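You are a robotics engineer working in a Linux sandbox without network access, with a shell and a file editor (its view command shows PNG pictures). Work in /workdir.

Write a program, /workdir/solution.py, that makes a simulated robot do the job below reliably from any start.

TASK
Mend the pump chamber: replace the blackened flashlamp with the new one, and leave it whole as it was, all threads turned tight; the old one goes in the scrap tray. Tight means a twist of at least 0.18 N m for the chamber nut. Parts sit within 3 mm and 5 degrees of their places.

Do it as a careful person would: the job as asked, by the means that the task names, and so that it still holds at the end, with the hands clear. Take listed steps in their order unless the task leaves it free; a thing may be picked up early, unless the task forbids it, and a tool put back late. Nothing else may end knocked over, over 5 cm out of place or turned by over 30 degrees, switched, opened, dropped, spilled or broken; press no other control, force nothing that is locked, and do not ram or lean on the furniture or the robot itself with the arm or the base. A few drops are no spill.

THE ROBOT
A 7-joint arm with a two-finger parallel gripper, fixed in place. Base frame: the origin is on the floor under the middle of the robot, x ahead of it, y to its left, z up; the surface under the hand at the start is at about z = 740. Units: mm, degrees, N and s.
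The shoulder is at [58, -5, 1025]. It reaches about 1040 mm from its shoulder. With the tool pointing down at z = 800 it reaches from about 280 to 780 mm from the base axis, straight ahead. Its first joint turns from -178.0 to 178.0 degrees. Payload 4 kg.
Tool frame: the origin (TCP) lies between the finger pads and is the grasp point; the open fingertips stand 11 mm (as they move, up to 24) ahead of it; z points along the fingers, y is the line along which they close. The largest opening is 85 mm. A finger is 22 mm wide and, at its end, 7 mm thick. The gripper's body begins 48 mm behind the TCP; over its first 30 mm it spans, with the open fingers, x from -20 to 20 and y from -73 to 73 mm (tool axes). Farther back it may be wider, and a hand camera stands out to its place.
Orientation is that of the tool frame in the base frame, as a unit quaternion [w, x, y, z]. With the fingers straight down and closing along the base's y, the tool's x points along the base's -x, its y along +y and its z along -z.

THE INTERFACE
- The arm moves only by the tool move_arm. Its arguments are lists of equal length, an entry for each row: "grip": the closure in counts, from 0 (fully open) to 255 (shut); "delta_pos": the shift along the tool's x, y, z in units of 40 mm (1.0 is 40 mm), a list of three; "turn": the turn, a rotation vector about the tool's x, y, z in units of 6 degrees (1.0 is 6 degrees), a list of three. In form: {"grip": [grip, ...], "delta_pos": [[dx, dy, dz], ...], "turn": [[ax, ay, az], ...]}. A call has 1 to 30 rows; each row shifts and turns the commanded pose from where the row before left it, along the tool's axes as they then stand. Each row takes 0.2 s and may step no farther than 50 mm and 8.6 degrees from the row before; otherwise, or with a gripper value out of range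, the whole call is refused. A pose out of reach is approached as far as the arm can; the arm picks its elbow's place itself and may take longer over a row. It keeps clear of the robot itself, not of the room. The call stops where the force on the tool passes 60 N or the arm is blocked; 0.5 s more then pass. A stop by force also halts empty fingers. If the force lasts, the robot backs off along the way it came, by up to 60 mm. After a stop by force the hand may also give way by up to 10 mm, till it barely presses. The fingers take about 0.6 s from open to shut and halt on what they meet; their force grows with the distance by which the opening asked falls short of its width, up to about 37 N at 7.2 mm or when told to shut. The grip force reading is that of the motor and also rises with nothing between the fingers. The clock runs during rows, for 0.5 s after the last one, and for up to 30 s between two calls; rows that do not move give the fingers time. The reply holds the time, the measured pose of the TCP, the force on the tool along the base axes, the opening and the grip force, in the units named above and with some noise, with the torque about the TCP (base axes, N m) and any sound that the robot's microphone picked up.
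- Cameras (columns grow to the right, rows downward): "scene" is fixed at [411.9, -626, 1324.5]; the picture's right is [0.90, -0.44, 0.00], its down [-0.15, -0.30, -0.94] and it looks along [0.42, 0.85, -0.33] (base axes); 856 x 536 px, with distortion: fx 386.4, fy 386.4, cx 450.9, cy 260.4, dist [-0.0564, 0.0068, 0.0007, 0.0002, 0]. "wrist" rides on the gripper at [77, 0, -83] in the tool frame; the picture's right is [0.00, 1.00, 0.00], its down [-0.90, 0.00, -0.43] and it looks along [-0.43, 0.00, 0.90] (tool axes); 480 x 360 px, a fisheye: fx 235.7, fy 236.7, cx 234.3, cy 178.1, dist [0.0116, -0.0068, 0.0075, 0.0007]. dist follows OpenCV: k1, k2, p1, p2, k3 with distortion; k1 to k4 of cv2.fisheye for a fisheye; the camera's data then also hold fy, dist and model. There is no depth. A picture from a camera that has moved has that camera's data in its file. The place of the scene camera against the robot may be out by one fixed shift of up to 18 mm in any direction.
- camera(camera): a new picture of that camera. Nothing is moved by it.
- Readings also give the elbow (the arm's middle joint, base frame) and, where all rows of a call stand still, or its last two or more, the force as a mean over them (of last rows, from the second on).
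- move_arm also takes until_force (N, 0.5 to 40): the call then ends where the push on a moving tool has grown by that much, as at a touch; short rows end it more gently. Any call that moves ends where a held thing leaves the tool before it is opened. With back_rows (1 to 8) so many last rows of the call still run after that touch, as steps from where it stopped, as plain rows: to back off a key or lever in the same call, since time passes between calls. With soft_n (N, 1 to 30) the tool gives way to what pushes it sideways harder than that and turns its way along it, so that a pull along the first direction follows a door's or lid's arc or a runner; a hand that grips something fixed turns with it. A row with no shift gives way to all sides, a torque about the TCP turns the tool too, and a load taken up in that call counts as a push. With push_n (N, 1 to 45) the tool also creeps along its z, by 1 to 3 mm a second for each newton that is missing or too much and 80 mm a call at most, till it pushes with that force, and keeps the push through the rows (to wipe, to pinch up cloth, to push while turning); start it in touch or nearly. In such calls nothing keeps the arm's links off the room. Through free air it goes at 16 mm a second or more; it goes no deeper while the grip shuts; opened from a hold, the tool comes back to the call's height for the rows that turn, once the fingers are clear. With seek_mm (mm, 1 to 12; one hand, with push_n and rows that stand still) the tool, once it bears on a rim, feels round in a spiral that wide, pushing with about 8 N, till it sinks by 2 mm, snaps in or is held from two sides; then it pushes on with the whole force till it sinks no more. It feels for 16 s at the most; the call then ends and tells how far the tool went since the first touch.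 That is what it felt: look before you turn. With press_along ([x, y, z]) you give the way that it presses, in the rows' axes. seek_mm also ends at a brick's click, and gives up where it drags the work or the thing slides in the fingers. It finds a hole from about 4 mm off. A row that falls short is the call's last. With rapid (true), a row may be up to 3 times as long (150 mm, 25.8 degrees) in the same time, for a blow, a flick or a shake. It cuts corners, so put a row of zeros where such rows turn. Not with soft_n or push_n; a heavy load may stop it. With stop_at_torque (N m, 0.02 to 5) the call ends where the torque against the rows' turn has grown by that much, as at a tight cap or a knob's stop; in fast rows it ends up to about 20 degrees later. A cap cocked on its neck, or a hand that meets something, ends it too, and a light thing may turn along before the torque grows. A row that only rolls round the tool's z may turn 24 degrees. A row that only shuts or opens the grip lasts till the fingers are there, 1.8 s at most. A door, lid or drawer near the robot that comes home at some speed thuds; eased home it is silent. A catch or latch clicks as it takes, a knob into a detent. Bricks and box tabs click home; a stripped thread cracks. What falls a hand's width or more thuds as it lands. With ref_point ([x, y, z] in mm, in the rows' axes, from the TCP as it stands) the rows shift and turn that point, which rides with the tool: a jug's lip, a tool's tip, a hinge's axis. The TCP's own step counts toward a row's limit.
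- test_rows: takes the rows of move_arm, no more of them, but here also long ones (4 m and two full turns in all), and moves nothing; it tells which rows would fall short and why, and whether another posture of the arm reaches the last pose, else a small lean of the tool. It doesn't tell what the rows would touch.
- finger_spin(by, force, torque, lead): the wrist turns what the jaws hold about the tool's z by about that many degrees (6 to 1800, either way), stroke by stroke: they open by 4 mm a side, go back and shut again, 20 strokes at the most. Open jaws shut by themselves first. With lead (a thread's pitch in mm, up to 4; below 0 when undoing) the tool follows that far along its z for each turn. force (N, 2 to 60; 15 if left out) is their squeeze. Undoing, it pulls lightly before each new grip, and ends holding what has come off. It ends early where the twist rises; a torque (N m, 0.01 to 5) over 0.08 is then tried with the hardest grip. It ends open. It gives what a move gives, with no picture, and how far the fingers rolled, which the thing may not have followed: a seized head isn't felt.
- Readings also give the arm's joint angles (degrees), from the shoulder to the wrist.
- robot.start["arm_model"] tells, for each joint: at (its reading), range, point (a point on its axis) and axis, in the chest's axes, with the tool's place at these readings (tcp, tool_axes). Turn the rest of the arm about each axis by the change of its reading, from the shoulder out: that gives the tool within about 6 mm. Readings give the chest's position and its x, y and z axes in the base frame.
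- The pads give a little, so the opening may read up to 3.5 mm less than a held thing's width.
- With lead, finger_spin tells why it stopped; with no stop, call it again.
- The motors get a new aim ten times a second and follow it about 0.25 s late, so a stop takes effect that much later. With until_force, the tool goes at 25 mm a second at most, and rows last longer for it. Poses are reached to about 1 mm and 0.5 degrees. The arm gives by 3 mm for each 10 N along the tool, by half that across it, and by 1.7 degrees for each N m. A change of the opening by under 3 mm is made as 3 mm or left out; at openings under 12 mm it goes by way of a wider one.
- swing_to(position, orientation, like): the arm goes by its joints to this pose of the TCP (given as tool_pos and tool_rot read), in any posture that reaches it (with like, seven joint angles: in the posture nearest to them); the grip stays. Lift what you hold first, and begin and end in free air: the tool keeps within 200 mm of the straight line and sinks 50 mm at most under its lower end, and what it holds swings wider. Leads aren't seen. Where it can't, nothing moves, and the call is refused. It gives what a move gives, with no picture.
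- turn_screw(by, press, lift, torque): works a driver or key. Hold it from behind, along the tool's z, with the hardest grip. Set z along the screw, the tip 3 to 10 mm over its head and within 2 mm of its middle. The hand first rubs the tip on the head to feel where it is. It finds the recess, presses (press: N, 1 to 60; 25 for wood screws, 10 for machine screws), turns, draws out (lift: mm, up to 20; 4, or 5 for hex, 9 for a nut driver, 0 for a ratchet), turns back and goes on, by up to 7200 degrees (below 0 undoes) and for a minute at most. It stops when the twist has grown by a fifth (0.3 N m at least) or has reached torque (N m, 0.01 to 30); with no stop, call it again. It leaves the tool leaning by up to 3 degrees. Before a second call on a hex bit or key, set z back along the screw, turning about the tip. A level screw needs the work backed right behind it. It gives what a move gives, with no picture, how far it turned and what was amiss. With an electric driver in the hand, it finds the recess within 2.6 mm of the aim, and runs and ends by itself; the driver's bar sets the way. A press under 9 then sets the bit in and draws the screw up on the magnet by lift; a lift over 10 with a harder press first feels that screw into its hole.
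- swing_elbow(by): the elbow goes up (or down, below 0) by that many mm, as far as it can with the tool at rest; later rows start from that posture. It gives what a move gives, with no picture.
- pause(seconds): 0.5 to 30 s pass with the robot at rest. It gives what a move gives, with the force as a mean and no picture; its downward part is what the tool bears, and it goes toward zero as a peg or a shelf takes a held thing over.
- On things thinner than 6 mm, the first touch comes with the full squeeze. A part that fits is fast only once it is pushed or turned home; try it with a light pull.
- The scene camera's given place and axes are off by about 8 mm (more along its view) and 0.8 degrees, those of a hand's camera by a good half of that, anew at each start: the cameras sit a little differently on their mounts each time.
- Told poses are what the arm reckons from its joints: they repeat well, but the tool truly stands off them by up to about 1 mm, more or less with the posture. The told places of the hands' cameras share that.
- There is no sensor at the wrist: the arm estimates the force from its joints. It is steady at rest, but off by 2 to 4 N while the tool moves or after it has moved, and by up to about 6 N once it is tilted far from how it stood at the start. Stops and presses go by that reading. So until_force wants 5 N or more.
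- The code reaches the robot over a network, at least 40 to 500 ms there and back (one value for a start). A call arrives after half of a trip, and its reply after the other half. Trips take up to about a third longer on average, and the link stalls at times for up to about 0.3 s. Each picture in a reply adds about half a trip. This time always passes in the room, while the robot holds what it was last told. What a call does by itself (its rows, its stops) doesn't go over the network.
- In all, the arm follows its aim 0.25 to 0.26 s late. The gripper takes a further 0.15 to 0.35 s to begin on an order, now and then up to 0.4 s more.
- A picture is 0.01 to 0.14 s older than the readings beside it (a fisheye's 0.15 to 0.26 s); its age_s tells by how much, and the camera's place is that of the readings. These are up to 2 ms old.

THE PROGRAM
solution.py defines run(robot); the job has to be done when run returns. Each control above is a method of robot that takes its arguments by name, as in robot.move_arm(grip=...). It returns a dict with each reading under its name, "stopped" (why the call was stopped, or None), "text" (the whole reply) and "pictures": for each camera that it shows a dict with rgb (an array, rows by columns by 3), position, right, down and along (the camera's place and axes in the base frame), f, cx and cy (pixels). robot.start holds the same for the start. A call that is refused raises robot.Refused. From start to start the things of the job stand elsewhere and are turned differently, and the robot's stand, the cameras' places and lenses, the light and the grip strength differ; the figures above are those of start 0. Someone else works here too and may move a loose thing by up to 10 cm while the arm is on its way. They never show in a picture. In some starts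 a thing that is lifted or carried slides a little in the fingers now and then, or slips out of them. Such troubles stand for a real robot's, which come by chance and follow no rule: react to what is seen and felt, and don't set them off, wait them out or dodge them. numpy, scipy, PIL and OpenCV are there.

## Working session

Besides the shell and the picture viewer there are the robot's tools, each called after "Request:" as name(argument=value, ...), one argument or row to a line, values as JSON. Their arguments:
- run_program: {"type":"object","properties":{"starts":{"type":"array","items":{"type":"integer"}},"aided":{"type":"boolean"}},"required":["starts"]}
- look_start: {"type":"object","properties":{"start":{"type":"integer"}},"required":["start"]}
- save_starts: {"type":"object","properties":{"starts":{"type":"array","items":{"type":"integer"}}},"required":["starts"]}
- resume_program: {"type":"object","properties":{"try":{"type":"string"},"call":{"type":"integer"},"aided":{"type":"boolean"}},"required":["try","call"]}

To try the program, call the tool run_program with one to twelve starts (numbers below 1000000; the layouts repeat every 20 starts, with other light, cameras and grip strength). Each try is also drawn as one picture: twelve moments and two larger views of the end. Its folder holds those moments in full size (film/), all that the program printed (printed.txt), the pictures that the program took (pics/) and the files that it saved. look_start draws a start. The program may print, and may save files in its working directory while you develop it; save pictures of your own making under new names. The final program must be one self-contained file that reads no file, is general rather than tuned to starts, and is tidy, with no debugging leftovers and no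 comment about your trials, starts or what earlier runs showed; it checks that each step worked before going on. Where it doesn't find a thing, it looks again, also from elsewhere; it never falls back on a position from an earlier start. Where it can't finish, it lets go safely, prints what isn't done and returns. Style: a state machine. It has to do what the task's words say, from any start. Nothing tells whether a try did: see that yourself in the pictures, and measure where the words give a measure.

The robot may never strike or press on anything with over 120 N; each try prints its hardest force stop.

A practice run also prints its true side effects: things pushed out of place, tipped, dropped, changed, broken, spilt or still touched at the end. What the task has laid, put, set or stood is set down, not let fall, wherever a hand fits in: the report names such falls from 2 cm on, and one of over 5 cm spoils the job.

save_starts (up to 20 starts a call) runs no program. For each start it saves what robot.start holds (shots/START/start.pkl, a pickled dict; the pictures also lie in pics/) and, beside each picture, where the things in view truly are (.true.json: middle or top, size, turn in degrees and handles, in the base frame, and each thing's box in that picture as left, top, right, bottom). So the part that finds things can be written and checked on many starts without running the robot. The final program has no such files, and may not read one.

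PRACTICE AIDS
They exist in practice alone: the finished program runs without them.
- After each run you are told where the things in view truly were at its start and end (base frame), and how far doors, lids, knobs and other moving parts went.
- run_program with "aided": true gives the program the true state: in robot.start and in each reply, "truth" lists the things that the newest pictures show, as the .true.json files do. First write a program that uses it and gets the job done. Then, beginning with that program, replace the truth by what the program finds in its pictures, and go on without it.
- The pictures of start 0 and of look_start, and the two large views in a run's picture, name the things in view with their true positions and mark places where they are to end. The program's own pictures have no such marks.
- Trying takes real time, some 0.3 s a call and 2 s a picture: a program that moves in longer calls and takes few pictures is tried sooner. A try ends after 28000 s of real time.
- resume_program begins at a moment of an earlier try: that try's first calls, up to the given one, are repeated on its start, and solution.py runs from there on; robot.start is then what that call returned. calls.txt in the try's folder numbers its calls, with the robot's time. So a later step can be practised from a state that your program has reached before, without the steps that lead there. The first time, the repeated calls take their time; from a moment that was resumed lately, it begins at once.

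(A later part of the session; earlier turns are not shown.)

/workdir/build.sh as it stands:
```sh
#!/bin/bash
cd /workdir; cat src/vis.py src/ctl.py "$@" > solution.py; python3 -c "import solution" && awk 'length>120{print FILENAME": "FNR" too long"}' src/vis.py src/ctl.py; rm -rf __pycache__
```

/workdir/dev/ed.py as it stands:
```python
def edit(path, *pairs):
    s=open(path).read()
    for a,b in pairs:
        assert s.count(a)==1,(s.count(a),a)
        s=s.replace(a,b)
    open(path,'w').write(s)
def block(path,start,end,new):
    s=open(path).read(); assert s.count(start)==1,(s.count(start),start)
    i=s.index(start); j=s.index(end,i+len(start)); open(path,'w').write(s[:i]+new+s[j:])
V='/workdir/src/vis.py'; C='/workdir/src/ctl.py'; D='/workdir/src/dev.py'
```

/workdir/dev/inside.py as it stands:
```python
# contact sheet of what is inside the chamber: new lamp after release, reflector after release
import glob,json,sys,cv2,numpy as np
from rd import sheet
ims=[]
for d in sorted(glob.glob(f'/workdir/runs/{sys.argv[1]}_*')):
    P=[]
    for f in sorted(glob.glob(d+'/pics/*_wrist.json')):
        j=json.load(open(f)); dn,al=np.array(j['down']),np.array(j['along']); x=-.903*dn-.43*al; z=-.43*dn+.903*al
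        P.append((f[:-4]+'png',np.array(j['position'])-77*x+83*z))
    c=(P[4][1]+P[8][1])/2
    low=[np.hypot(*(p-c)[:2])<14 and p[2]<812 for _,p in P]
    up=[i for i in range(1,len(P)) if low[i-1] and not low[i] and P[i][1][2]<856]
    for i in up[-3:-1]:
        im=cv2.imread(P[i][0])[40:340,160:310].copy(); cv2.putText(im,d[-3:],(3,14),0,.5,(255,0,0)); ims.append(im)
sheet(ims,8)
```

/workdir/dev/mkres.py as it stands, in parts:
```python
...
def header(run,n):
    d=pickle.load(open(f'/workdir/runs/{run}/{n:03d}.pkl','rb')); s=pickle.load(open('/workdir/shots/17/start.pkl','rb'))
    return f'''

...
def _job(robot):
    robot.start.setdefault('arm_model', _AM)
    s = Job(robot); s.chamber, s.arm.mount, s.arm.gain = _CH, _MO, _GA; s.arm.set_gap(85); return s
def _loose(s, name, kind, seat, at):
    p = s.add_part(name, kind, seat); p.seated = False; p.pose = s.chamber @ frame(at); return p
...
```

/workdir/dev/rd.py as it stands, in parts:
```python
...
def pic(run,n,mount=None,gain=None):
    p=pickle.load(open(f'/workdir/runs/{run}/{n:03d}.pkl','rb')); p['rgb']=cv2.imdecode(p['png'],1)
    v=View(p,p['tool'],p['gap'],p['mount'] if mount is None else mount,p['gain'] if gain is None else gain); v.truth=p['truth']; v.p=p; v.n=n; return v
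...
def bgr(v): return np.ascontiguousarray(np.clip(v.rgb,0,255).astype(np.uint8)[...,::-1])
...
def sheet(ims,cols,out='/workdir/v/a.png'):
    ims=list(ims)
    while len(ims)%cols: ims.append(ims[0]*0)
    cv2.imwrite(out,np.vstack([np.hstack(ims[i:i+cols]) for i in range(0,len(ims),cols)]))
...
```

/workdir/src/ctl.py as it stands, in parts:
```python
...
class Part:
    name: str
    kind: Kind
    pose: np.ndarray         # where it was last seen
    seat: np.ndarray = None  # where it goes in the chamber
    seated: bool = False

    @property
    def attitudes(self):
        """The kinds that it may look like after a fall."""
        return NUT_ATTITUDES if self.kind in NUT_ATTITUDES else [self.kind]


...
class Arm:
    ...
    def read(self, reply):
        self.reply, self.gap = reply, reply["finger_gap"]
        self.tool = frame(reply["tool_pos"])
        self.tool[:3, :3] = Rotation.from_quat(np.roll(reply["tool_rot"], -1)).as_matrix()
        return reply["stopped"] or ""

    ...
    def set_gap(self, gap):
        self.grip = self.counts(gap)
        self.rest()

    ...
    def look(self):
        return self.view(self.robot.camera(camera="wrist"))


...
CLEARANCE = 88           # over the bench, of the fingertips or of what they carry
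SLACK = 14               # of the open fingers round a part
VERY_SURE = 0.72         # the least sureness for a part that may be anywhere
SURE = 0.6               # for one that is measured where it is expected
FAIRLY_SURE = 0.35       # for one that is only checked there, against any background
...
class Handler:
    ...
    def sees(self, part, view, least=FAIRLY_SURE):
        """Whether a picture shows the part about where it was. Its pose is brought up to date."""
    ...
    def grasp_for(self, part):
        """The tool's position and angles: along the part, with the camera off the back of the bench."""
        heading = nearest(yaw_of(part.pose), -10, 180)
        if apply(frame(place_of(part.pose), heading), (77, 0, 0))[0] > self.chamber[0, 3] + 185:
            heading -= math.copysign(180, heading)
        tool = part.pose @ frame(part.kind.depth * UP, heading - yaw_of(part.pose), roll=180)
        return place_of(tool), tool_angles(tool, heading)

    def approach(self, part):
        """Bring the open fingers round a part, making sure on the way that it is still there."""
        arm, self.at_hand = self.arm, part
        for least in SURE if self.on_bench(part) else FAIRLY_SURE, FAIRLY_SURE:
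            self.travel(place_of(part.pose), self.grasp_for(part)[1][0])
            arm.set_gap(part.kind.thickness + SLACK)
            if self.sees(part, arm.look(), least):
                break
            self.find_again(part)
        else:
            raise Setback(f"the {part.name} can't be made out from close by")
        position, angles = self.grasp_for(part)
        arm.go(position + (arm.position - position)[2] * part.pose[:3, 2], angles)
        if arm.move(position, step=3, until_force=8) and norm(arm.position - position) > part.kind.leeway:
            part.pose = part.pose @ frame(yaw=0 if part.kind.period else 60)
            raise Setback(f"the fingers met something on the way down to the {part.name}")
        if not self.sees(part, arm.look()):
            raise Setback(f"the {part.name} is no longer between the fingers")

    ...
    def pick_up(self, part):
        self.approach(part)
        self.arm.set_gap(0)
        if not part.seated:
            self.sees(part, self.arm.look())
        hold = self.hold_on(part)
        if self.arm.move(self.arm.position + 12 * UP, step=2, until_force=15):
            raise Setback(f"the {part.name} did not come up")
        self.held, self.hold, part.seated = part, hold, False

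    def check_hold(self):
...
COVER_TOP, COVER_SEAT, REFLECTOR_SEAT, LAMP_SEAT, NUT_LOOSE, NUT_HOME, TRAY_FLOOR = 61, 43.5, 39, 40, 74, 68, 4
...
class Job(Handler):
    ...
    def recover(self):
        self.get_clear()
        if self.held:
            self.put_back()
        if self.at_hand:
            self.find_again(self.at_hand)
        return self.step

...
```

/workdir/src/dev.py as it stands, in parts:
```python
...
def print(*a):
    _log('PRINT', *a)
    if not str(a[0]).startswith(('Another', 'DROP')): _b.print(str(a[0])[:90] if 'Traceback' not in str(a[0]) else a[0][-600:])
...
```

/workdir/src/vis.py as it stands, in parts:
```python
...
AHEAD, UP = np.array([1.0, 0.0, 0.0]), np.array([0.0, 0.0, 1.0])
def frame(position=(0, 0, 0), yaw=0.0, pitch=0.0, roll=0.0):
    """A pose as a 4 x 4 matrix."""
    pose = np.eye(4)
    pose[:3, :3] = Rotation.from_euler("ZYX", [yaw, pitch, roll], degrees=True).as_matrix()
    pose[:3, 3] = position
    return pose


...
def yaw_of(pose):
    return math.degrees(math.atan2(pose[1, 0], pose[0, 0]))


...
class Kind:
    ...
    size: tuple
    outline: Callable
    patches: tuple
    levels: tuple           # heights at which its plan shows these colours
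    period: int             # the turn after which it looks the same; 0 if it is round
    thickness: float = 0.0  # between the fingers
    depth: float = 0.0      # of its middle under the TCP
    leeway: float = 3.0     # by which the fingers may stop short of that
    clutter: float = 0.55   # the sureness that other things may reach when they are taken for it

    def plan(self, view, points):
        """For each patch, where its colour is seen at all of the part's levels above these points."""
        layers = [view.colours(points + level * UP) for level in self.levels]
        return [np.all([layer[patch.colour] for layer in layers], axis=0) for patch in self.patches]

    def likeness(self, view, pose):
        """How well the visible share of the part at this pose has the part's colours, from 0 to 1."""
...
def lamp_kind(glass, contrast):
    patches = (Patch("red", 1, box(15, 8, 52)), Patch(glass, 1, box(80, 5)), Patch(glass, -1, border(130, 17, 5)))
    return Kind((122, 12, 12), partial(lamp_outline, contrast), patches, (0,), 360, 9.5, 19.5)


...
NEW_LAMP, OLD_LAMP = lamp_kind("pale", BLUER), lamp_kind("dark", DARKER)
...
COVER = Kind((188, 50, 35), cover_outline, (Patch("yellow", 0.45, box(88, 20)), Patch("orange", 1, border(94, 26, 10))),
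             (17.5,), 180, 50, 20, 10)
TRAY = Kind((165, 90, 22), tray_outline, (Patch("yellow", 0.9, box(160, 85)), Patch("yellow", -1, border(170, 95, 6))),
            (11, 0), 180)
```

```bash
cd /workdir/dev && grep 'sees approach' ../runs/045_start3053/log.txt | tail -3 | cut -c1-120; grep -n 'PRINT' ../runs/045_start3053/log.txt | cut -c1-140; cat mkres.py; cat ../src/exp6.py; python3 -c "
from rd import *
import re
n=int(re.findall(r'sees approach nut loose #(\d+)',open('../runs/045_start3053/log.txt').read())[-1])
sheet([bgr(pic('045_start3037',77)),bgr(pic('045_start3052',56)),bgr(pic('045_start3053',n-1)),bgr(pic('045_start3037',78)),bgr(pic('045_start3052',58)),bgr(pic('045_start3053',n))],3)"
```

```text
 1473.5 sees approach nut loose #140 True q 0.69 shift [-0.02, 0.39] true-est [-1.9, 0.6, 0.1] yaw -79.0 tilt 90
 1498.2 sees approach nut loose #144 True q 0.73 shift [0.14, 0.38] true-est [-2.0, 0.5, 0.1] yaw -79.0 tilt 90
 1522.7 sees approach nut loose #148 True q 0.74 shift [0.66, -2.39] true-est [-2.1, 0.6, 0.1] yaw -79.0 tilt 90
20:  309.2 PRINT DROP nut mid 0.5 ([61, 109, 7], -16.0, 180)
21:  309.2 PRINT Another go to take off the nuts: drop
41:  575.6 PRINT DROP nut mid 0.1 ([-54, 63, 13], 98.0, 90)
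42:  575.6 PRINT Another go to take off the nuts: drop
92:  799.9 PRINT DROP new lamp mid 0.4 None
93:  799.9 PRINT Another go to fit the new lamp: drop
138:  989.6 PRINT Another go to set the nuts on their studs: the nut is no longer between the fingers
195: 1430.7 PRINT Another go to set the nuts on their studs: the fingers met something on the way down to the nut
202: 1455.2 PRINT Another go to set the nuts on their studs: the fingers met something on the way down to the nut
209: 1480.5 PRINT Another go to set the nuts on their studs: the fingers met something on the way down to the nut
216: 1505.2 PRINT Another go to set the nuts on their studs: the fingers met something on the way down to the nut
223: 1529.7 PRINT Another go to set the nuts on their studs: the fingers met something on the way down to the nut
229: 1541.5 PRINT Stopped: too many goes to set the nuts on their studs. Not done: set the nuts on their studs; screw the nuts down; turn th
import pickle, numpy as np
def header(run,n):
    d=pickle.load(open(f'/workdir/runs/{run}/{n:03d}.pkl','rb')); s=pickle.load(open('/workdir/shots/17/start.pkl','rb'))
    return f'''

_CH=np.array({d["chamber"].tolist()}); _MO=np.array({d["mount"].tolist()}); _GA=np.array({d["gain"].tolist()})
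_AM={ {k:np.array(v).tolist() for k,v in s["arm_model"].items()} }
def _job(robot):
    robot.start.setdefault('arm_model', _AM)
    s = Job(robot); s.chamber, s.arm.mount, s.arm.gain = _CH, _MO, _GA; s.arm.set_gap(85); return s
def _loose(s, name, kind, seat, at):
    p = s.add_part(name, kind, seat); p.seated = False; p.pose = s.chamber @ frame(at); return p
'''


_CH=np.array([[5.311451697104328e-05, 0.9999999985894241, 0.0, 439.7993551461303], [-0.9999999985894241, 5.311451697104328e-05, 0.0, -19.528446908142993], [0.0, 0.0, 1.0000000000000002, 739.8], [0.0, 0.0, 0.0, 1.0]]); _MO=np.array([[0.9999304389524654, -0.0047214254313245494, 0.01080857984319403, -1.3241100239269072], [0.00463146634280854, 0.9999545552092234, 0.008332888805207389, -1.4825316154551298], [-0.010847431762665768, -0.008282249586975795, 0.9999068644458511, 5.0400727282222055], [0.0, 0.0, 0.0, 1.0]]); _GA=np.array([0.9333578944206238, 1.0, 1.1860600709915161])
_AM={'at': [-8.19, 26.81, 34.92, 72.17, -15.02, 85.47, -138.63], 'range': [[-175.0, 175.0], [-126.0, 126.0], [-175.0, 175.0], [2.0, 145.0], [-175.0, 175.0], [-117.0, 117.0], [-175.0, 175.0]], 'point': [[60.0, 0.0, -128.4], [59.2, -5.3, 0.0], [152.2, -25.1, 187.8], [250.1, -33.9, 373.9], [410.1, -166.4, 355.8], [489.6, -236.0, 347.5], [489.7, -235.9, 180.0]], 'axis': [[0.0, 0.0, 1.0], [0.1424, 0.9898, 0.0], [-0.4464, 0.0642, -0.8925], [0.6224, 0.7389, -0.2581], [-0.7487, 0.6582, 0.0787], [0.6603, 0.751, 0.0002], [-0.0002, 0.0, 1.0]], 'slides': [False, False, False, False, False, False, False], 'tcp': [489.7, -235.9, 38.0], 'tool_axes': [[-1.0, -0.0009, -0.0002], [-0.0009, 1.0, 0.0], [0.0002, 0.0, -1.0]]}
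def _job(robot):
    robot.start.setdefault('arm_model', _AM)
    s = Job(robot); s.chamber, s.arm.mount, s.arm.gain = _CH, _MO, _GA; s.arm.set_gap(85); return s
def _loose(s, name, kind, seat, at):
    p = s.add_part(name, kind, seat); p.seated = False; p.pose = s.chamber @ frame(at); return p

def _run(robot):
    s=_job(robot); a=s.arm; a.go(a.position+60*UP); s.take_stock()
    o,n=s.nuts; n.seated=o.seated=False; o.pose=frame((529,-130,s.bench+7)); n.pose=frame((390,60,s.bench+90)); s.nuts_off=[n]; s.at_hand=n
    s.step=State.SET_NUT; st=s.recover()
    while st is State.SET_NUT:
        try: st=s.set_nut()
        except Setback as e: print('SETBACK '+str(e)); s.recover()
```

View /workdir/v/a.png

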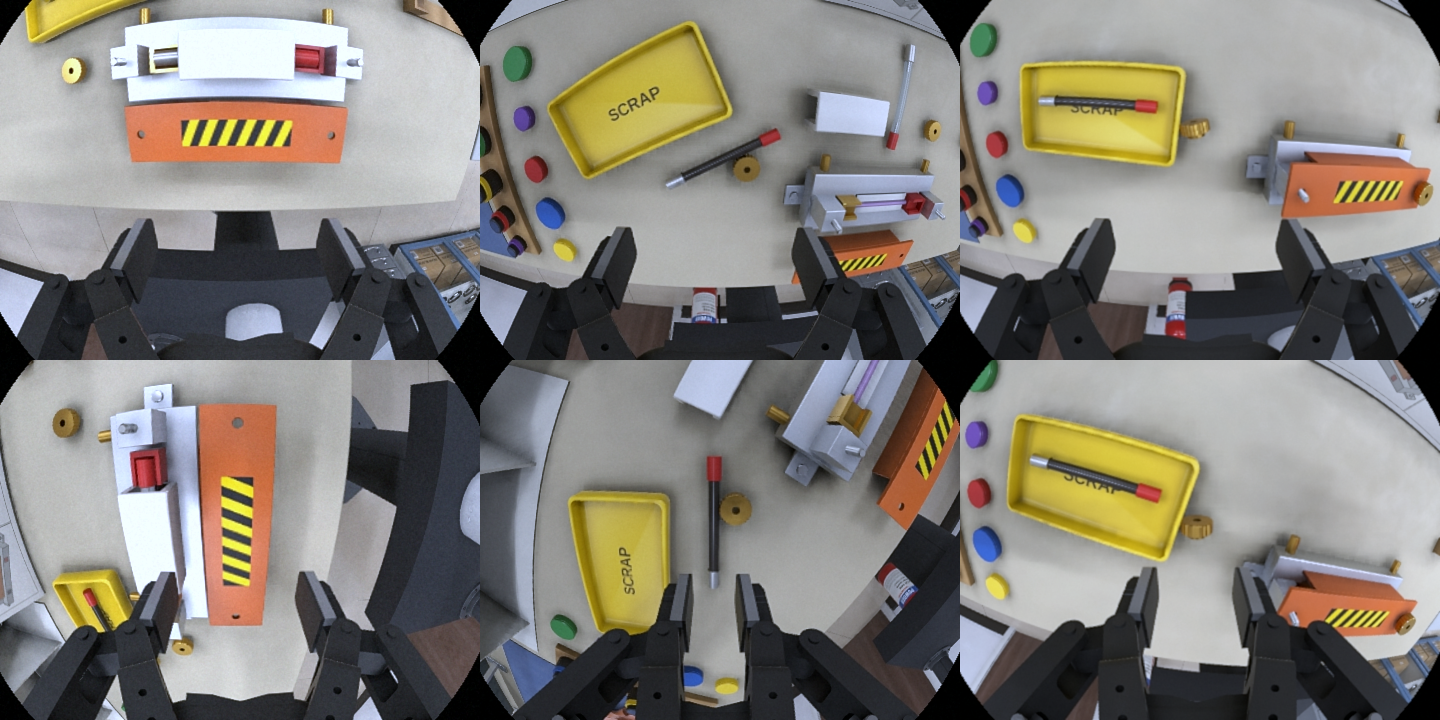

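```bash
cd /workdir && cp src/ctl.py src/ctl_v5.py && cp src/vis.py src/vis_v5.py && cd dev && python3 - <<'E'
from ed import *
edit(V,("""    clutter: float = 0.55 ""","""    play: float = 0.0       # by which it may be held off its middle
    clutter: float = 0.55 """),
("patches, (0,), 360, 9.5, 19.5)","patches, (0,), 360, 9.5, 19.5, play=25)"))
edit(C,("""    seated: bool = False

""","""    seated: bool = False
    blocked: int = 0         # how often the fingers have met something beside it, where it now lies

"""),
("""SLACK = 14               # of the open fingers round a part
""","""SLACK = 14               # of the open fingers round a part
CLOSE_SLACK = 5          # the same in a tight place
"""),
("""        tool = part.pose @ frame(part.kind.depth * UP, heading - yaw_of(part.pose), roll=180)
""","""        along = (0, 1, -1)[part.blocked % 3] * part.kind.play
        tool = part.pose @ frame((along, 0, part.kind.depth), heading - yaw_of(part.pose), roll=180)
"""),
("""            arm.set_gap(part.kind.thickness + SLACK)
            if self.sees(part, arm.look(), least):""","""            arm.set_gap(part.kind.thickness + (CLOSE_SLACK if part.blocked % 2 else SLACK))
            if self.sees(part, arm.look(), least):"""),
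("""            part.pose = part.pose @ frame(yaw=0 if part.kind.period else 60)
""","""            part.pose, part.blocked = part.pose @ frame(yaw=0 if part.kind.period else 60), part.blocked + 1
"""),
("""        self.held, self.hold, part.seated = part, hold, False
""","""        self.held, self.hold, part.seated, part.blocked = part, hold, False, 0
"""))
E
cd /workdir; for s in 3037 3052; do t=$(grep DROP runs/045_start$s/log.txt | tail -1 | awk '{print $1}'); echo $s $t; grep -n " ${t%.*}\." runs/045_start$s/calls.txt | cut -c1-100; done; head -3 runs/045_start3037/calls.txt | cut -c1-150
```

```text
3037 898.7
274:274 898.7 s move_arm
275:275 898.9 s camera
3052 784.3
200:200 784.3 s move_arm
201:201 784.4 s camera
202:202 784.6 s camera
1 8.1 s swing_to
2 8.2 s camera
3 12.9 s move_arm
```

```bash
cd /workdir/dev && python3 - <<'E'
from mkres import header
h1=header('045_start3037',77); h2=header('045_start3052',56)
open('/workdir/src/exp7.py','w').write(h1+'_A=_CH,_MO,_GA\n'+h2+'''
_B=_CH,_MO,_GA
def _run(robot):
    global _CH,_MO,_GA
    first = robot.start['t']>850
    _CH,_MO,_GA=_A if first else _B
    s=_job(robot); a=s.arm
    if first:
        p=s.cover=_loose(s,'cover',COVER,COVER_SEAT*UP,(0,-60,100)); f=s.fit_cover
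    else:
        p=s.old_lamp=_loose(s,'old lamp',OLD_LAMP,LAMP_SEAT*UP,(-187,41,100)); s.tray=Part('scrap tray',TRAY,s.chamber@frame((-270,98,11))); s.new_lamp=Part('new lamp',NEW_LAMP,s.chamber); f=s.scrap_old_lamp
    s.at_hand=p
    for _ in range(6):
        s.recover()
        try: f(); print('OK'); break
        except Setback as e: print('SETBACK '+str(e))
''')
E
cd /workdir && ./build.sh src/dev.py src/exp7.py
```

```text
(no output)
```

Request:
resume_program(
  try="045_start3037",
  call=274,
  aided=true,
)

```text
start 3037: the program ran to its end; ended at 1037 s after 75 calls; force stops 0; side effects: none; picture: runs/046_start3037/film.png
truly, at the start (base frame, mm): new flashlamp middle [381.0, -110.0, 746.0], turned -5.0 degrees; chamber cover middle [440.0, 30.0, 783.0], turned -90.0 degrees; chamber nut middle [440.0, 111.0, 808.0], turned -90.0 degrees; chamber nut middle [440.0, -51.0, 808.0], turned -90.0 degrees; scrap tray top [540.0, 169.0, 744.0], turned -83.0 degrees; scrap tray middle [540.0, 169.0, 751.0], turned -83.0 degrees
truly, at the end (base frame, mm): chamber cover middle [441.0, 31.0, 783.0], turned -90.0 degrees; chamber nut middle [445.0, 192.0, 747.0], turned 105.0 degrees; chamber nut middle [529.0, -69.0, 747.0], turned 162.0 degrees; blackened flashlamp middle [543.0, 170.0, 750.0], turned -83.0 degrees; scrap tray middle [540.0, 169.0, 751.0], turned -83.0 degrees; pump chamber leaflet middle [738.0, -79.0, 873.0], turned -89.0 degrees; blue lens cap middle [409.0, 442.0, 746.0], turned -90.0 degrees; red lens cap middle [473.0, 442.0, 746.0], turned -90.0 degrees; yellow lens cap middle [345.0, 442.0, 746.0], turned -90.0 degrees; purple lens cap middle [537.0, 442.0, 746.0], turned -90.0 degrees
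SETBACK the fingers met something on the way down to the cover
SETBACK stopped in row 4: the held thing left the tool; the commanded pose is now the meas
OK
```

Request:
resume_program(
  try="045_start3052",
  call=200,
  aided=true,
)

```text
start 3052: the program ran to its end; ended at 911 s after 67 calls; force stops 0; side effects: none; picture: runs/047_start3052/film.png
truly, at the start (base frame, mm): new flashlamp middle [661.0, -85.0, 746.0], turned 175.0 degrees; chamber cover middle [540.0, -70.0, 783.0], turned -90.0 degrees; chamber nut middle [540.0, 11.0, 808.0], turned -90.0 degrees; chamber nut middle [540.0, -151.0, 808.0], turned -90.0 degrees; scrap tray top [638.0, 200.0, 744.0], turned -68.0 degrees
truly, at the end (base frame, mm): new flashlamp middle [661.0, -85.0, 746.0], turned 175.0 degrees; ceramic reflector middle [636.0, -5.0, 755.0], turned -90.0 degrees; chamber cover middle [450.0, -70.0, 757.0], turned -90.0 degrees; chamber nut middle [573.0, 92.0, 747.0], turned -143.0 degrees; chamber nut middle [629.0, -150.0, 747.0], turned 22.0 degrees; blackened flashlamp middle [638.0, 201.0, 750.0], turned -68.0 degrees; scrap tray top [638.0, 200.0, 744.0], turned -68.0 degrees; scrap tray middle [638.0, 200.0, 751.0], turned -68.0 degrees; purple lens cap middle [637.0, 342.0, 746.0], turned -90.0 degrees; red lens cap middle [573.0, 342.0, 746.0], turned -90.0 degrees; green lens cap middle [701.0, 342.0, 746.0], turned -90.0 degrees; blue lens cap middle [509.0, 342.0, 746.0], turned -90.0 degrees; microscope leaflet middle [851.0, 260.0, 873.0], turned 90.0 degrees; yellow lens cap middle [445.0, 342.0, 746.0], turned -90.0 degrees
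SETBACK the fingers met something on the way down to the old lamp
SETBACK the fingers met something on the way down to the old lamp
OK
```

```bash
cd /workdir && cut -c1-170 runs/046_start3037/log.txt | head -40
```

```text
  911.6 nearby cover (17.5,) #3 [-0.07, -61.38, 17.35] [-90.27, -0.2, 0.35] q 1.0 true-est [0.0, -1.2, 0.0] yaw -90.0 tilt 0
  911.6 found cover #3 [-0.07, -61.38, 17.5] -90.27 true-est [0.0, -1.2, -0.1] yaw -90.0 tilt 0
  911.6 STATE -> FIND_CHAMBER
  920.0 sees approach cover loose #4 True q 0.95 shift [0.34, 0.04] true-est [-0.3, -1.2, -0.1] yaw -90.0 tilt 0
  925.8 PRINT SETBACK the fingers met something on the way down to the cover
  939.3 nearby cover (17.5,) #7 [-0.06, -61.35, 17.35] [89.71, 0.21, -0.51] q 1.0 true-est [0.0, -1.2, 0.0] yaw -90.0 tilt 0
  939.3 found cover #7 [-0.06, -61.35, 17.5] -90.29 true-est [0.0, -1.2, -0.1] yaw -90.0 tilt 0
  939.3 STATE -> FIND_CHAMBER
  947.8 sees approach cover loose #8 True q 0.95 shift [0.06, -0.14] true-est [-0.1, -1.0, -0.1] yaw -90.0 tilt 0
  955.2 sees approach cover loose #9 True q 1.0 shift [-0.26, -0.14] true-est [0.2, -0.9, -0.1] yaw -90.0 tilt 0
  957.6 sees pick_up cover loose #10 True q 1.0 shift [1.09, 0.08] true-est [0.1, -1.0, 0.9] yaw -90.0 tilt 0
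  961.4 STOP stopped in row 4: the held thing left the tool; the commanded pose is now the measured one
  961.4 PRINT SETBACK stopped in row 4: the held thing left the tool; the commanded pose is now the measured one
  974.7 nearby cover (17.5,) #13 [0.26, -67.44, 17.19] [89.26, 0.12, -0.59] q 1.0 true-est [0.1, -0.8, 0.2] yaw -91.0 tilt 0
  974.7 found cover #13 [0.26, -67.44, 17.5] -90.74 true-est [0.1, -0.8, -0.1] yaw -91.0 tilt 0
  974.7 STATE -> FIND_CHAMBER
  983.4 sees approach cover loose #14 True q 1.0 shift [0.12, -0.08] true-est [-0.0, -0.8, -0.1] yaw -91.0 tilt 0
  990.8 sees approach cover loose #15 True q 1.0 shift [-0.27, -0.11] true-est [0.2, -0.7, -0.1] yaw -91.0 tilt 0
  993.3 sees pick_up cover loose #16 True q 1.0 shift [5.78, -0.02] true-est [-0.5, -0.6, 0.9] yaw -91.0 tilt 0
  998.5 hold cover #17 [-0.11, 26.91] pitch 0.0 z 104.69 None true-est [-1.1, -0.6, 0.7] yaw -91.0 tilt 1
 1000.8 hold cover #18 [-0.11, 26.91] pitch 0.0 z 105.29 None true-est [-0.1, -1.7, 0.1] yaw -90.0 tilt 2
 1013.2 touch True [0.35, 0.33, 13.99] [-2.4, -0.7, 1.8]
 1013.2 hold cover #19 [-0.11, 26.91] pitch 0.0 z 43.49 None true-est [-0.8, -0.5, 0.9] yaw -90.0 tilt 1
 1013.2 hold cover #20 [-0.11, 26.91] pitch 0.0 z 43.49 None true-est [-0.8, -0.5, 0.9] yaw -90.0 tilt 1
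 1013.2 lower cover True dz -0.01
 1020.3 sees transfer cover seated #21 True q 0.98 shift [0.56, 0.49] true-est [0.7, -0.2, -0.1] yaw -90.0 tilt 0
 1030.9 touch True [0.05, -0.07, 20.2] [-0.8, 0.9, 0.3]
 1035.3 touch True [0.35, 0.03, 20.0] [-0.4, 0.0, 0.8]
 1037.0 felt 800.6 61.0
 1037.0 STATE -> SET_NUT
 1037.0 PRINT OK
 1037.0 END chamber cover [0.17, 0.65, 43.4] -90.0 0
 1037.0 END chamber nut [-160.82, 4.8, 7.4] 105.0 0
 1037.0 END chamber nut [100.25, 88.56, 7.4] 162.0 0
 1037.0 END blackened flashlamp [-138.74, 102.78, 10.4] -83.0 24
 1037.0 END scrap tray [-137.74, 99.78, 11.4] -83.0 0
```

```bash
cd /workdir && ./build.sh && cp solution.py dev/final_b.py && md5sum solution.py && wc -l solution.py && grep -n -i -E 'truth|open\(|pickle|debug' solution.py; python3 -m pyflakes solution.py 2>&1 | head
```

```text
345108137015348b171a63eea41d39d7  solution.py
1270 solution.py
python3.13: No module named pyflakes
```

Request:
run_program(
  starts=[5000,5001,5002,5003,5004,5005,5006,5007,5008,5009],
)

```text
start 5000: the program ran to its end; ended at 1575 s after 439 calls; force stops 0; side effects: none; picture: runs/048_start5000/film.png
truly, at the start (base frame, mm): new flashlamp middle [567.0, -98.0, 746.0], turned 57.0 degrees; chamber cover middle [440.0, -20.0, 783.0], turned -90.0 degrees; chamber nut middle [440.0, 61.0, 808.0], turned -90.0 degrees; chamber nut middle [440.0, -101.0, 808.0], turned -90.0 degrees; scrap tray top [435.0, 219.0, 744.0], turned -53.0 degrees; scrap tray middle [435.0, 219.0, 751.0], turned -53.0 degrees; pump chamber leaflet middle [743.0, -136.0, 873.0], turned -92.0 degrees
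truly, at the end (base frame, mm): chamber cover middle [440.0, -20.0, 783.0], turned -90.0 degrees; chamber nut middle [440.0, 61.0, 808.0], turned 82.0 degrees; chamber nut middle [440.0, -101.0, 808.0], turned -50.0 degrees; blackened flashlamp middle [438.0, 220.0, 750.0], turned -53.0 degrees; scrap tray top [435.0, 219.0, 744.0], turned -53.0 degrees; scrap tray middle [435.0, 219.0, 751.0], turned -53.0 degrees; pump chamber leaflet middle [743.0, -136.0, 873.0], turned -92.0 degrees
The new lamp is in, the chamber is shut and tight, and the old lamp is in the scrap tray.

start 5001: the program ran to its end; ended at 1618 s after 448 calls; force stops 0; side effects: none; picture: runs/048_start5001/film.png
truly, at the start (base frame, mm): new flashlamp middle [486.0, -323.0, 746.0], turned 136.0 degrees; chamber cover middle [490.0, -20.0, 783.0], turned -90.0 degrees; chamber nut middle [490.0, 61.0, 808.0], turned -90.0 degrees; chamber nut middle [490.0, -101.0, 808.0], turned -90.0 degrees; scrap tray top [581.0, 213.0, 744.0], turned -119.0 degrees; scrap tray middle [581.0, 213.0, 751.0], turned -119.0 degrees
truly, at the end (base frame, mm): chamber cover middle [490.0, -21.0, 783.0], turned -90.0 degrees; chamber nut middle [490.0, 61.0, 808.0], turned 63.0 degrees; chamber nut middle [490.0, -101.0, 808.0], turned 23.0 degrees; blackened flashlamp middle [585.0, 211.0, 750.0], turned -119.0 degrees; scrap tray top [581.0, 213.0, 744.0], turned -119.0 degrees; scrap tray middle [581.0, 213.0, 751.0], turned -119.0 degrees; pump chamber leaflet middle [778.0, -122.0, 873.0], turned -90.0 degrees
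Another go to fit the new lamp: the new lamp is no longer between the fingers
The new lamp is in, the chamber is shut and tight, and the old lamp is in the scrap tray.

start 5002: the program ran to its end; ended at 1550 s after 423 calls; force stops 0; side effects: none; picture: runs/048_start5002/film.png
truly, at the start (base frame, mm): new flashlamp middle [585.0, -15.0, 746.0], turned 114.0 degrees; chamber cover middle [490.0, -20.0, 783.0], turned -90.0 degrees; chamber nut middle [490.0, 61.0, 808.0], turned -90.0 degrees; chamber nut middle [490.0, -101.0, 808.0], turned -90.0 degrees; scrap tray top [573.0, 225.0, 744.0], turned -107.0 degrees; yellow lens cap middle [395.0, 392.0, 746.0], turned -90.0 degrees; blue lens cap middle [459.0, 392.0, 746.0], turned -90.0 degrees; red lens cap middle [523.0, 392.0, 746.0], turned -90.0 degrees; scrap tray middle [573.0, 225.0, 751.0], turned -107.0 degrees; purple lens cap middle [587.0, 392.0, 746.0], turned -90.0 degrees
truly, at the end (base frame, mm): chamber cover middle [490.0, -20.0, 783.0], turned -90.0 degrees; chamber nut middle [490.0, 61.0, 808.0], turned 61.0 degrees; chamber nut middle [490.0, -101.0, 808.0], turned 21.0 degrees; blackened flashlamp middle [577.0, 223.0, 750.0], turned -107.0 degrees; scrap tray top [573.0, 225.0, 744.0], turned -107.0 degrees; scrap tray middle [573.0, 225.0, 751.0], turned -107.0 degrees; pump chamber leaflet middle [782.0, -125.0, 873.0], turned -92.0 degrees
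The new lamp is in, the chamber is shut and tight, and the old lamp is in the scrap tray.

start 5003: the program ran to its end; ended at 1606 s after 433 calls; force stops 0; side effects: none; picture: runs/048_start5003/film.png
truly, at the start (base frame, mm): new flashlamp middle [497.0, -231.0, 746.0], turned -63.0 degrees; chamber cover middle [540.0, -20.0, 783.0], turned -90.0 degrees; chamber nut middle [540.0, 61.0, 808.0], turned -90.0 degrees; chamber nut middle [540.0, -101.0, 808.0], turned -90.0 degrees; scrap tray top [659.0, 249.0, 744.0], turned -94.0 degrees; yellow lens cap middle [445.0, 392.0, 746.0], turned -90.0 degrees; blue lens cap middle [509.0, 392.0, 746.0], turned -90.0 degrees; red lens cap middle [573.0, 392.0, 746.0], turned -90.0 degrees; purple lens cap middle [637.0, 392.0, 746.0], turned -90.0 degrees; scrap tray middle [659.0, 249.0, 751.0], turned -94.0 degrees
truly, at the end (base frame, mm): chamber cover middle [541.0, -20.0, 783.0], turned -90.0 degrees; chamber nut middle [540.0, 61.0, 808.0], turned 43.0 degrees; chamber nut middle [540.0, -101.0, 808.0], turned -11.0 degrees; blackened flashlamp middle [660.0, 249.0, 750.0], turned -94.0 degrees; scrap tray top [659.0, 249.0, 744.0], turned -94.0 degrees; pump chamber leaflet middle [841.0, -131.0, 873.0], turned -91.0 degrees; scrap tray middle [659.0, 249.0, 751.0], turned -94.0 degrees
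The new lamp is in, the chamber is shut and tight, and the old lamp is in the scrap tray.

start 5004: the program ran to its end; ended at 1529 s after 564 calls; force stops 0; side effects: none; picture: runs/048_start5004/film.png
truly, at the start (base frame, mm): new flashlamp middle [518.0, -173.0, 746.0], turned -1.0 degrees; chamber cover middle [490.0, -20.0, 783.0], turned -90.0 degrees; chamber nut middle [490.0, 61.0, 808.0], turned -90.0 degrees; chamber nut middle [490.0, -101.0, 808.0], turned -90.0 degrees; scrap tray top [602.0, 165.0, 744.0], turned -73.0 degrees; pump chamber leaflet middle [804.0, -133.0, 873.0], turned -84.0 degrees; scrap tray middle [602.0, 165.0, 751.0], turned -73.0 degrees
truly, at the end (base frame, mm): chamber cover middle [490.0, -20.0, 783.0], turned -90.0 degrees; chamber nut middle [488.0, 45.0, 814.0], turned -6.0 degrees; chamber nut middle [490.0, -101.0, 808.0], turned 34.0 degrees; blackened flashlamp middle [607.0, 167.0, 750.0], turned -73.0 degrees; scrap tray top [602.0, 165.0, 744.0], turned -73.0 degrees; scrap tray middle [602.0, 165.0, 751.0], turned -73.0 degrees; blue lens cap middle [459.0, 392.0, 746.0], turned -90.0 degrees; red lens cap middle [523.0, 392.0, 746.0], turned -90.0 degrees; yellow lens cap middle [395.0, 392.0, 746.0], turned -90.0 degrees; pump chamber leaflet middle [804.0, -133.0, 873.0], turned -84.0 degrees; purple lens cap middle [587.0, 392.0, 746.0], turned -90.0 degrees; green lens cap middle [651.0, 392.0, 746.0], turned -90.0 degrees; microscope leaflet middle [801.0, 310.0, 873.0], turned 90.0 degrees
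Another go to take off the nuts: the nut slipped out of the fingers
Another go to set the nuts on their studs: the nut doesn't lie where it was put
Another go to set the nuts on their studs: the nut can't be made out from close by
Another go to set the nuts on their studs: the nut can't be made out from close by
Another go to set the nuts on their studs: the nut can't be made out from close by
Another go to set the nuts on their studs: the nut can't be made out from close by
Another go to set the nuts on their studs: the nut can't be made out from close by
Another go to set the nuts on their studs: the nut can't be made out from close by
Stopped: too many goes to set the nuts on their studs. Not done: set the nuts on their studs; screw the nuts down; turn the nuts tight; look the work over.

start 5005: the program ran to its end; ended at 1733 s after 441 calls; force stops 0; side effects: none; picture: runs/048_start5005/film.png
truly, at the start (base frame, mm): new flashlamp middle [619.0, -120.0, 746.0], turned 58.0 degrees; chamber cover middle [540.0, 30.0, 783.0], turned -90.0 degrees; chamber nut middle [540.0, 111.0, 808.0], turned -90.0 degrees; chamber nut middle [540.0, -51.0, 808.0], turned -90.0 degrees; scrap tray top [564.0, 305.0, 744.0], turned -54.0 degrees
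truly, at the end (base frame, mm): chamber cover middle [541.0, 30.0, 783.0], turned -90.0 degrees; chamber nut middle [540.0, 111.0, 808.0], turned 61.0 degrees; chamber nut middle [540.0, -51.0, 808.0], turned 19.0 degrees; blackened flashlamp middle [567.0, 306.0, 750.0], turned -54.0 degrees; scrap tray top [564.0, 305.0, 744.0], turned -54.0 degrees; pump chamber leaflet middle [813.0, -85.0, 873.0], turned -87.0 degrees; scrap tray middle [564.0, 305.0, 751.0], turned -54.0 degrees
The new lamp is in, the chamber is shut and tight, and the old lamp is in the scrap tray.

start 5006: the program ran to its end; ended at 1539 s after 425 calls; force stops 0; side effects: none; picture: runs/048_start5006/film.png
truly, at the start (base frame, mm): new flashlamp middle [517.0, -149.0, 746.0], turned -116.0 degrees; chamber cover middle [590.0, 30.0, 783.0], turned -90.0 degrees; chamber nut middle [590.0, 111.0, 808.0], turned -90.0 degrees; chamber nut middle [590.0, -51.0, 808.0], turned -90.0 degrees; scrap tray top [657.0, 263.0, 744.0], turned -126.0 degrees; yellow lens cap middle [495.0, 442.0, 746.0], turned -90.0 degrees
truly, at the end (base frame, mm): chamber cover middle [590.0, 30.0, 783.0], turned -90.0 degrees; chamber nut middle [590.0, 111.0, 808.0], turned 37.0 degrees; chamber nut middle [590.0, -51.0, 808.0], turned 3.0 degrees; blackened flashlamp middle [656.0, 264.0, 750.0], turned -126.0 degrees; scrap tray top [657.0, 263.0, 744.0], turned -126.0 degrees; scrap tray middle [657.0, 263.0, 751.0], turned -126.0 degrees; pump chamber leaflet middle [868.0, -83.0, 873.0], turned -86.0 degrees
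The new lamp is in, the chamber is shut and tight, and the old lamp is in the scrap tray.

start 5007: the program ran to its end; ended at 1520 s after 431 calls; force stops 0; side effects: none; picture: runs/048_start5007/film.png
truly, at the start (base frame, mm): new flashlamp middle [494.0, -199.0, 746.0], turned 80.0 degrees; chamber cover middle [540.0, -20.0, 783.0], turned -90.0 degrees; chamber nut middle [540.0, 61.0, 808.0], turned -90.0 degrees; chamber nut middle [540.0, -101.0, 808.0], turned -90.0 degrees; scrap tray top [645.0, 229.0, 744.0], turned -98.0 degrees; pump chamber leaflet middle [827.0, -137.0, 873.0], turned -92.0 degrees
truly, at the end (base frame, mm): chamber cover middle [540.0, -20.0, 783.0], turned -90.0 degrees; chamber nut middle [540.0, 61.0, 808.0], turned -108.0 degrees; chamber nut middle [540.0, -101.0, 808.0], turned 3.0 degrees; blackened flashlamp middle [650.0, 229.0, 750.0], turned -98.0 degrees; scrap tray top [645.0, 229.0, 744.0], turned -98.0 degrees; scrap tray middle [645.0, 229.0, 751.0], turned -98.0 degrees; pump chamber leaflet middle [827.0, -137.0, 873.0], turned -92.0 degrees
The new lamp is in, the chamber is shut and tight, and the old lamp is in the scrap tray.

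start 5008: the program ran to its end; ended at 1668 s after 430 calls; force stops 0; side effects: none; picture: runs/048_start5008/film.png
truly, at the start (base frame, mm): new flashlamp middle [650.0, 23.0, 746.0], turned 147.0 degrees; chamber cover middle [540.0, 80.0, 783.0], turned -90.0 degrees; chamber nut middle [540.0, 161.0, 808.0], turned -90.0 degrees; chamber nut middle [540.0, -1.0, 808.0], turned -90.0 degrees; scrap tray top [624.0, 354.0, 744.0], turned -83.0 degrees; pump chamber leaflet middle [845.0, -32.0, 873.0], turned -90.0 degrees
truly, at the end (base frame, mm): chamber cover middle [540.0, 80.0, 783.0], turned -90.0 degrees; chamber nut middle [540.0, 161.0, 808.0], turned 63.0 degrees; chamber nut middle [540.0, -1.0, 808.0], turned 41.0 degrees; blackened flashlamp middle [622.0, 353.0, 750.0], turned -83.0 degrees; scrap tray top [624.0, 354.0, 744.0], turned -83.0 degrees; scrap tray middle [624.0, 354.0, 751.0], turned -83.0 degrees; pump chamber leaflet middle [845.0, -32.0, 873.0], turned -90.0 degrees
The new lamp is in, the chamber is shut and tight, and the old lamp is in the scrap tray.

start 5009: the program ran to its end; ended at 1524 s after 433 calls; force stops 0; side effects: none; picture: runs/048_start5009/film.png
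truly, at the start (base frame, mm): new flashlamp middle [672.0, 54.0, 746.0], turned -77.0 degrees; chamber cover middle [540.0, 80.0, 783.0], turned -90.0 degrees; chamber nut middle [540.0, 161.0, 808.0], turned -90.0 degrees; chamber nut middle [540.0, -1.0, 808.0], turned -90.0 degrees; scrap tray top [604.0, 312.0, 744.0], turned -122.0 degrees; yellow lens cap middle [445.0, 492.0, 746.0], turned -90.0 degrees; blue lens cap middle [509.0, 492.0, 746.0], turned -90.0 degrees; red lens cap middle [573.0, 492.0, 746.0], turned -90.0 degrees; scrap tray middle [604.0, 312.0, 751.0], turned -122.0 degrees
truly, at the end (base frame, mm): chamber cover middle [541.0, 80.0, 783.0], turned -90.0 degrees; chamber nut middle [540.0, 161.0, 808.0], turned 64.0 degrees; chamber nut middle [540.0, -1.0, 808.0], turned 44.0 degrees; blackened flashlamp middle [607.0, 311.0, 750.0], turned -122.0 degrees; scrap tray top [604.0, 312.0, 744.0], turned -122.0 degrees; scrap tray middle [604.0, 312.0, 751.0], turned -122.0 degrees; pump chamber leaflet middle [820.0, -26.0, 873.0], turned -87.0 degrees
The new lamp is in, the chamber is shut and tight, and the old lamp is in the scrap tray.
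```

```bash
cd /workdir/dev && cat tr.py; python3 inside.py 048; ls ../runs/048_start5004/pics | wc -l; cat ../runs/048_start5004/printed.txt | head -20
```

```text
import glob,json,sys,numpy as np
def track(d):
    P=[]
    for f in sorted(glob.glob(f'/workdir/runs/{d}/pics/*_wrist.json')):
        j=json.load(open(f)); dn,al=np.array(j['down']),np.array(j['along']); x=-.903*dn-.43*al; z=-.43*dn+.903*al
        P.append((f[:-4]+'png',np.array(j['position'])-77*x+83*z,np.degrees(np.arctan2(x[1],x[0])),np.degrees(np.arccos(-z[2]/np.linalg.norm(z)))))
    return P
if __name__=='__main__':
    for f,p,h,t in track(sys.argv[1])[int(sys.argv[2]):int(sys.argv[3])]: print(f[-13:-10],np.round(p).astype(int).tolist(),round(h),round(t),end='; ')
    print()
364
Another go to take off the nuts: the nut slipped out of the fingers
Another go to set the nuts on their studs: the nut doesn't lie where it was put
Another go to set the nuts on their studs: the nut can't be made out from close by
Another go to set the nuts on their studs: the nut can't be made out from close by
Another go to set the nuts on their studs: the nut can't be made out from close by
Another go to set the nuts on their studs: the nut can't be made out from close by
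Another go to set the nuts on their studs: the nut can't be made out from close by
Another go to set the nuts on their studs: the nut can't be made out from close by
Stopped: too many goes to set the nuts on their studs. Not done: set the nuts on their studs; screw the nuts down; turn the nuts tight; look the work over.
```

View /workdir/v/a.png

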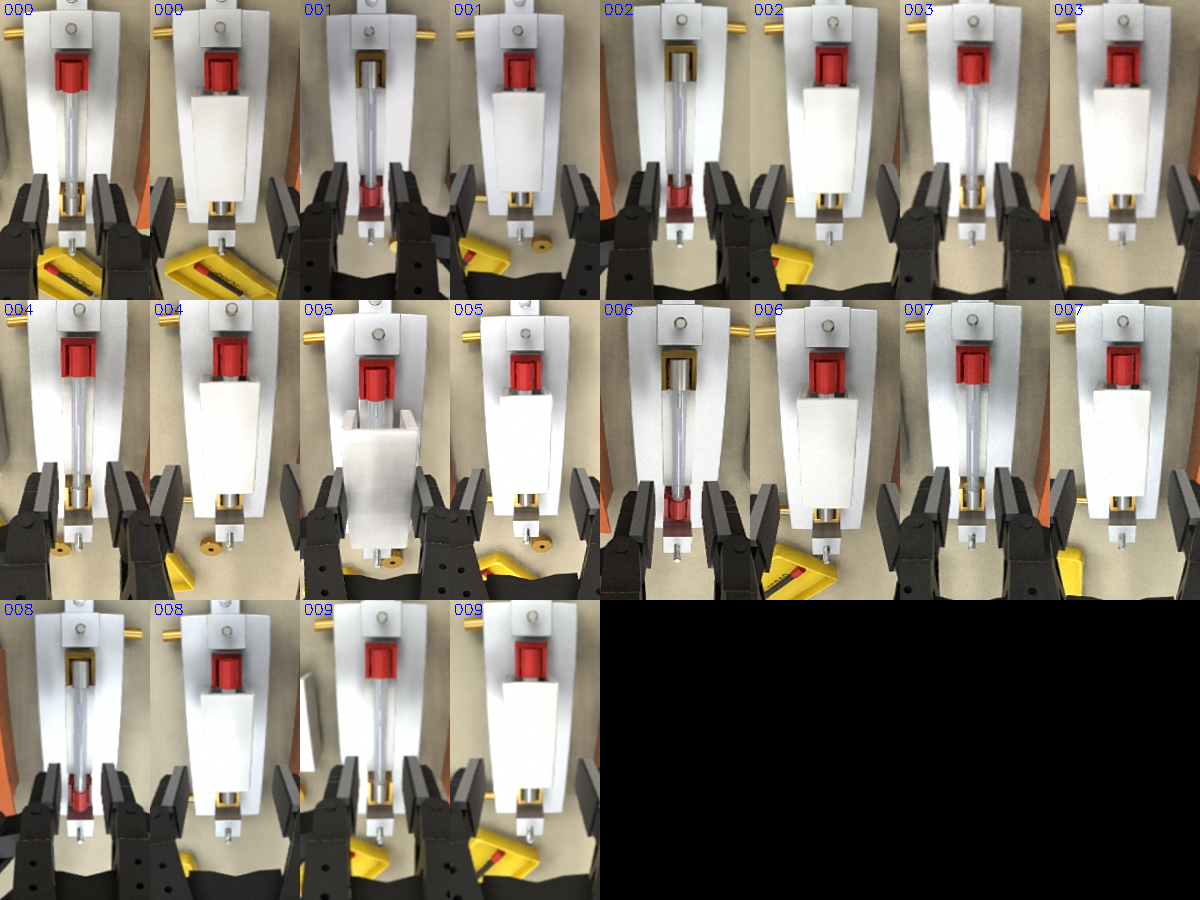

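```bash
cd /workdir/dev && python3 tr.py 048_start5004 20 42; python3 tr.py 048_start5004 88 125
```

```text
088 [580, -104, 767] -1 0; 093 [580, -104, 852] -1 0; 096 [388, -21, 990] 0 0; 098 [473, -21, 990] 0 0; 110 [488, 61, 852] -90 0; 114 [488, 60, 826] -90 0; 127 [488, 62, 855] -140 0; 129 [509, 142, 858] 78 0; 135 [421, 200, 880] 0 0; 137 [421, 80, 880] 0 0; 139 [481, 140, 880] 0 0; 141 [388, -21, 990] 0 0; 144 [473, -22, 990] 0 0; 147 [488, -20, 852] -90 0; 150 [488, -20, 802] -90 0; 154 [488, -20, 864] -90 0; 156 [398, -20, 864] -90 0; 162 [398, -20, 777] -90 0; 167 [398, -20, 852] -90 0; 170 [388, -22, 990] 0 0; 172 [473, -22, 990] 0 0; 175 [488, -21, 852] -90 0; 
343 [489, -102, 833] -90 0; 370 [511, 138, 852] 76 0; 374 [511, 139, 765] 76 0; 376 [511, 139, 766] 76 0; 379 [511, 139, 853] 76 0; 382 [488, 60, 853] -90 0; 386 [488, 60, 837] -90 0; 387 [488, 60, 837] -90 0; 391 [488, 60, 861] -90 0; 396 [403, 119, 880] 0 0; 398 [404, -1, 881] 0 0; 400 [463, 60, 880] 0 0; 403 [486, 43, 852] -97 0; 406 [401, 101, 880] 0 0; 408 [401, -19, 880] 0 0; 410 [461, 42, 880] 0 0; 413 [486, 43, 852] -96 0; 416 [401, 101, 881] 0 0; 418 [401, -19, 880] 0 0; 420 [461, 42, 880] 0 0; 425 [401, 102, 880] 0 0; 427 [401, -18, 880] 0 0; 429 [461, 42, 880] 0 0; 432 [486, 43, 852] -97 0; 435 [401, 102, 880] 0 0; 437 [401, -19, 880] 0 0; 439 [461, 42, 880] 0 0; 442 [486, 43, 852] -96 0; 445 [401, 102, 880] 0 0; 447 [401, -19, 880] 0 0; 449 [461, 41, 880] 0 0; 453 [401, 101, 880] 0 0; 455 [401, -19, 880] 0 0; 457 [461, 42, 880] 0 0; 460 [485, 43, 852] -97 0; 464 [401, 101, 880] 0 0; 466 [401, -18, 880] 0 0; 
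```

```bash
cd /workdir/dev && python3 - <<'E'
from rd import *
ims=[]
for n in [129,135,137,139,370,376,386,391,396,398,400,403]:
    im=cv2.imread(f'../runs/048_start5004/pics/{n}_wrist.png')[20:280,80:400]; im=cv2.resize(im,None,fx=1.15,fy=1.15,interpolation=cv2.INTER_CUBIC); cv2.putText(im,str(n),(3,14),0,.5,(0,0,255)); ims.append(im)
sheet(ims,4)
E
```

```text
(no output)
```

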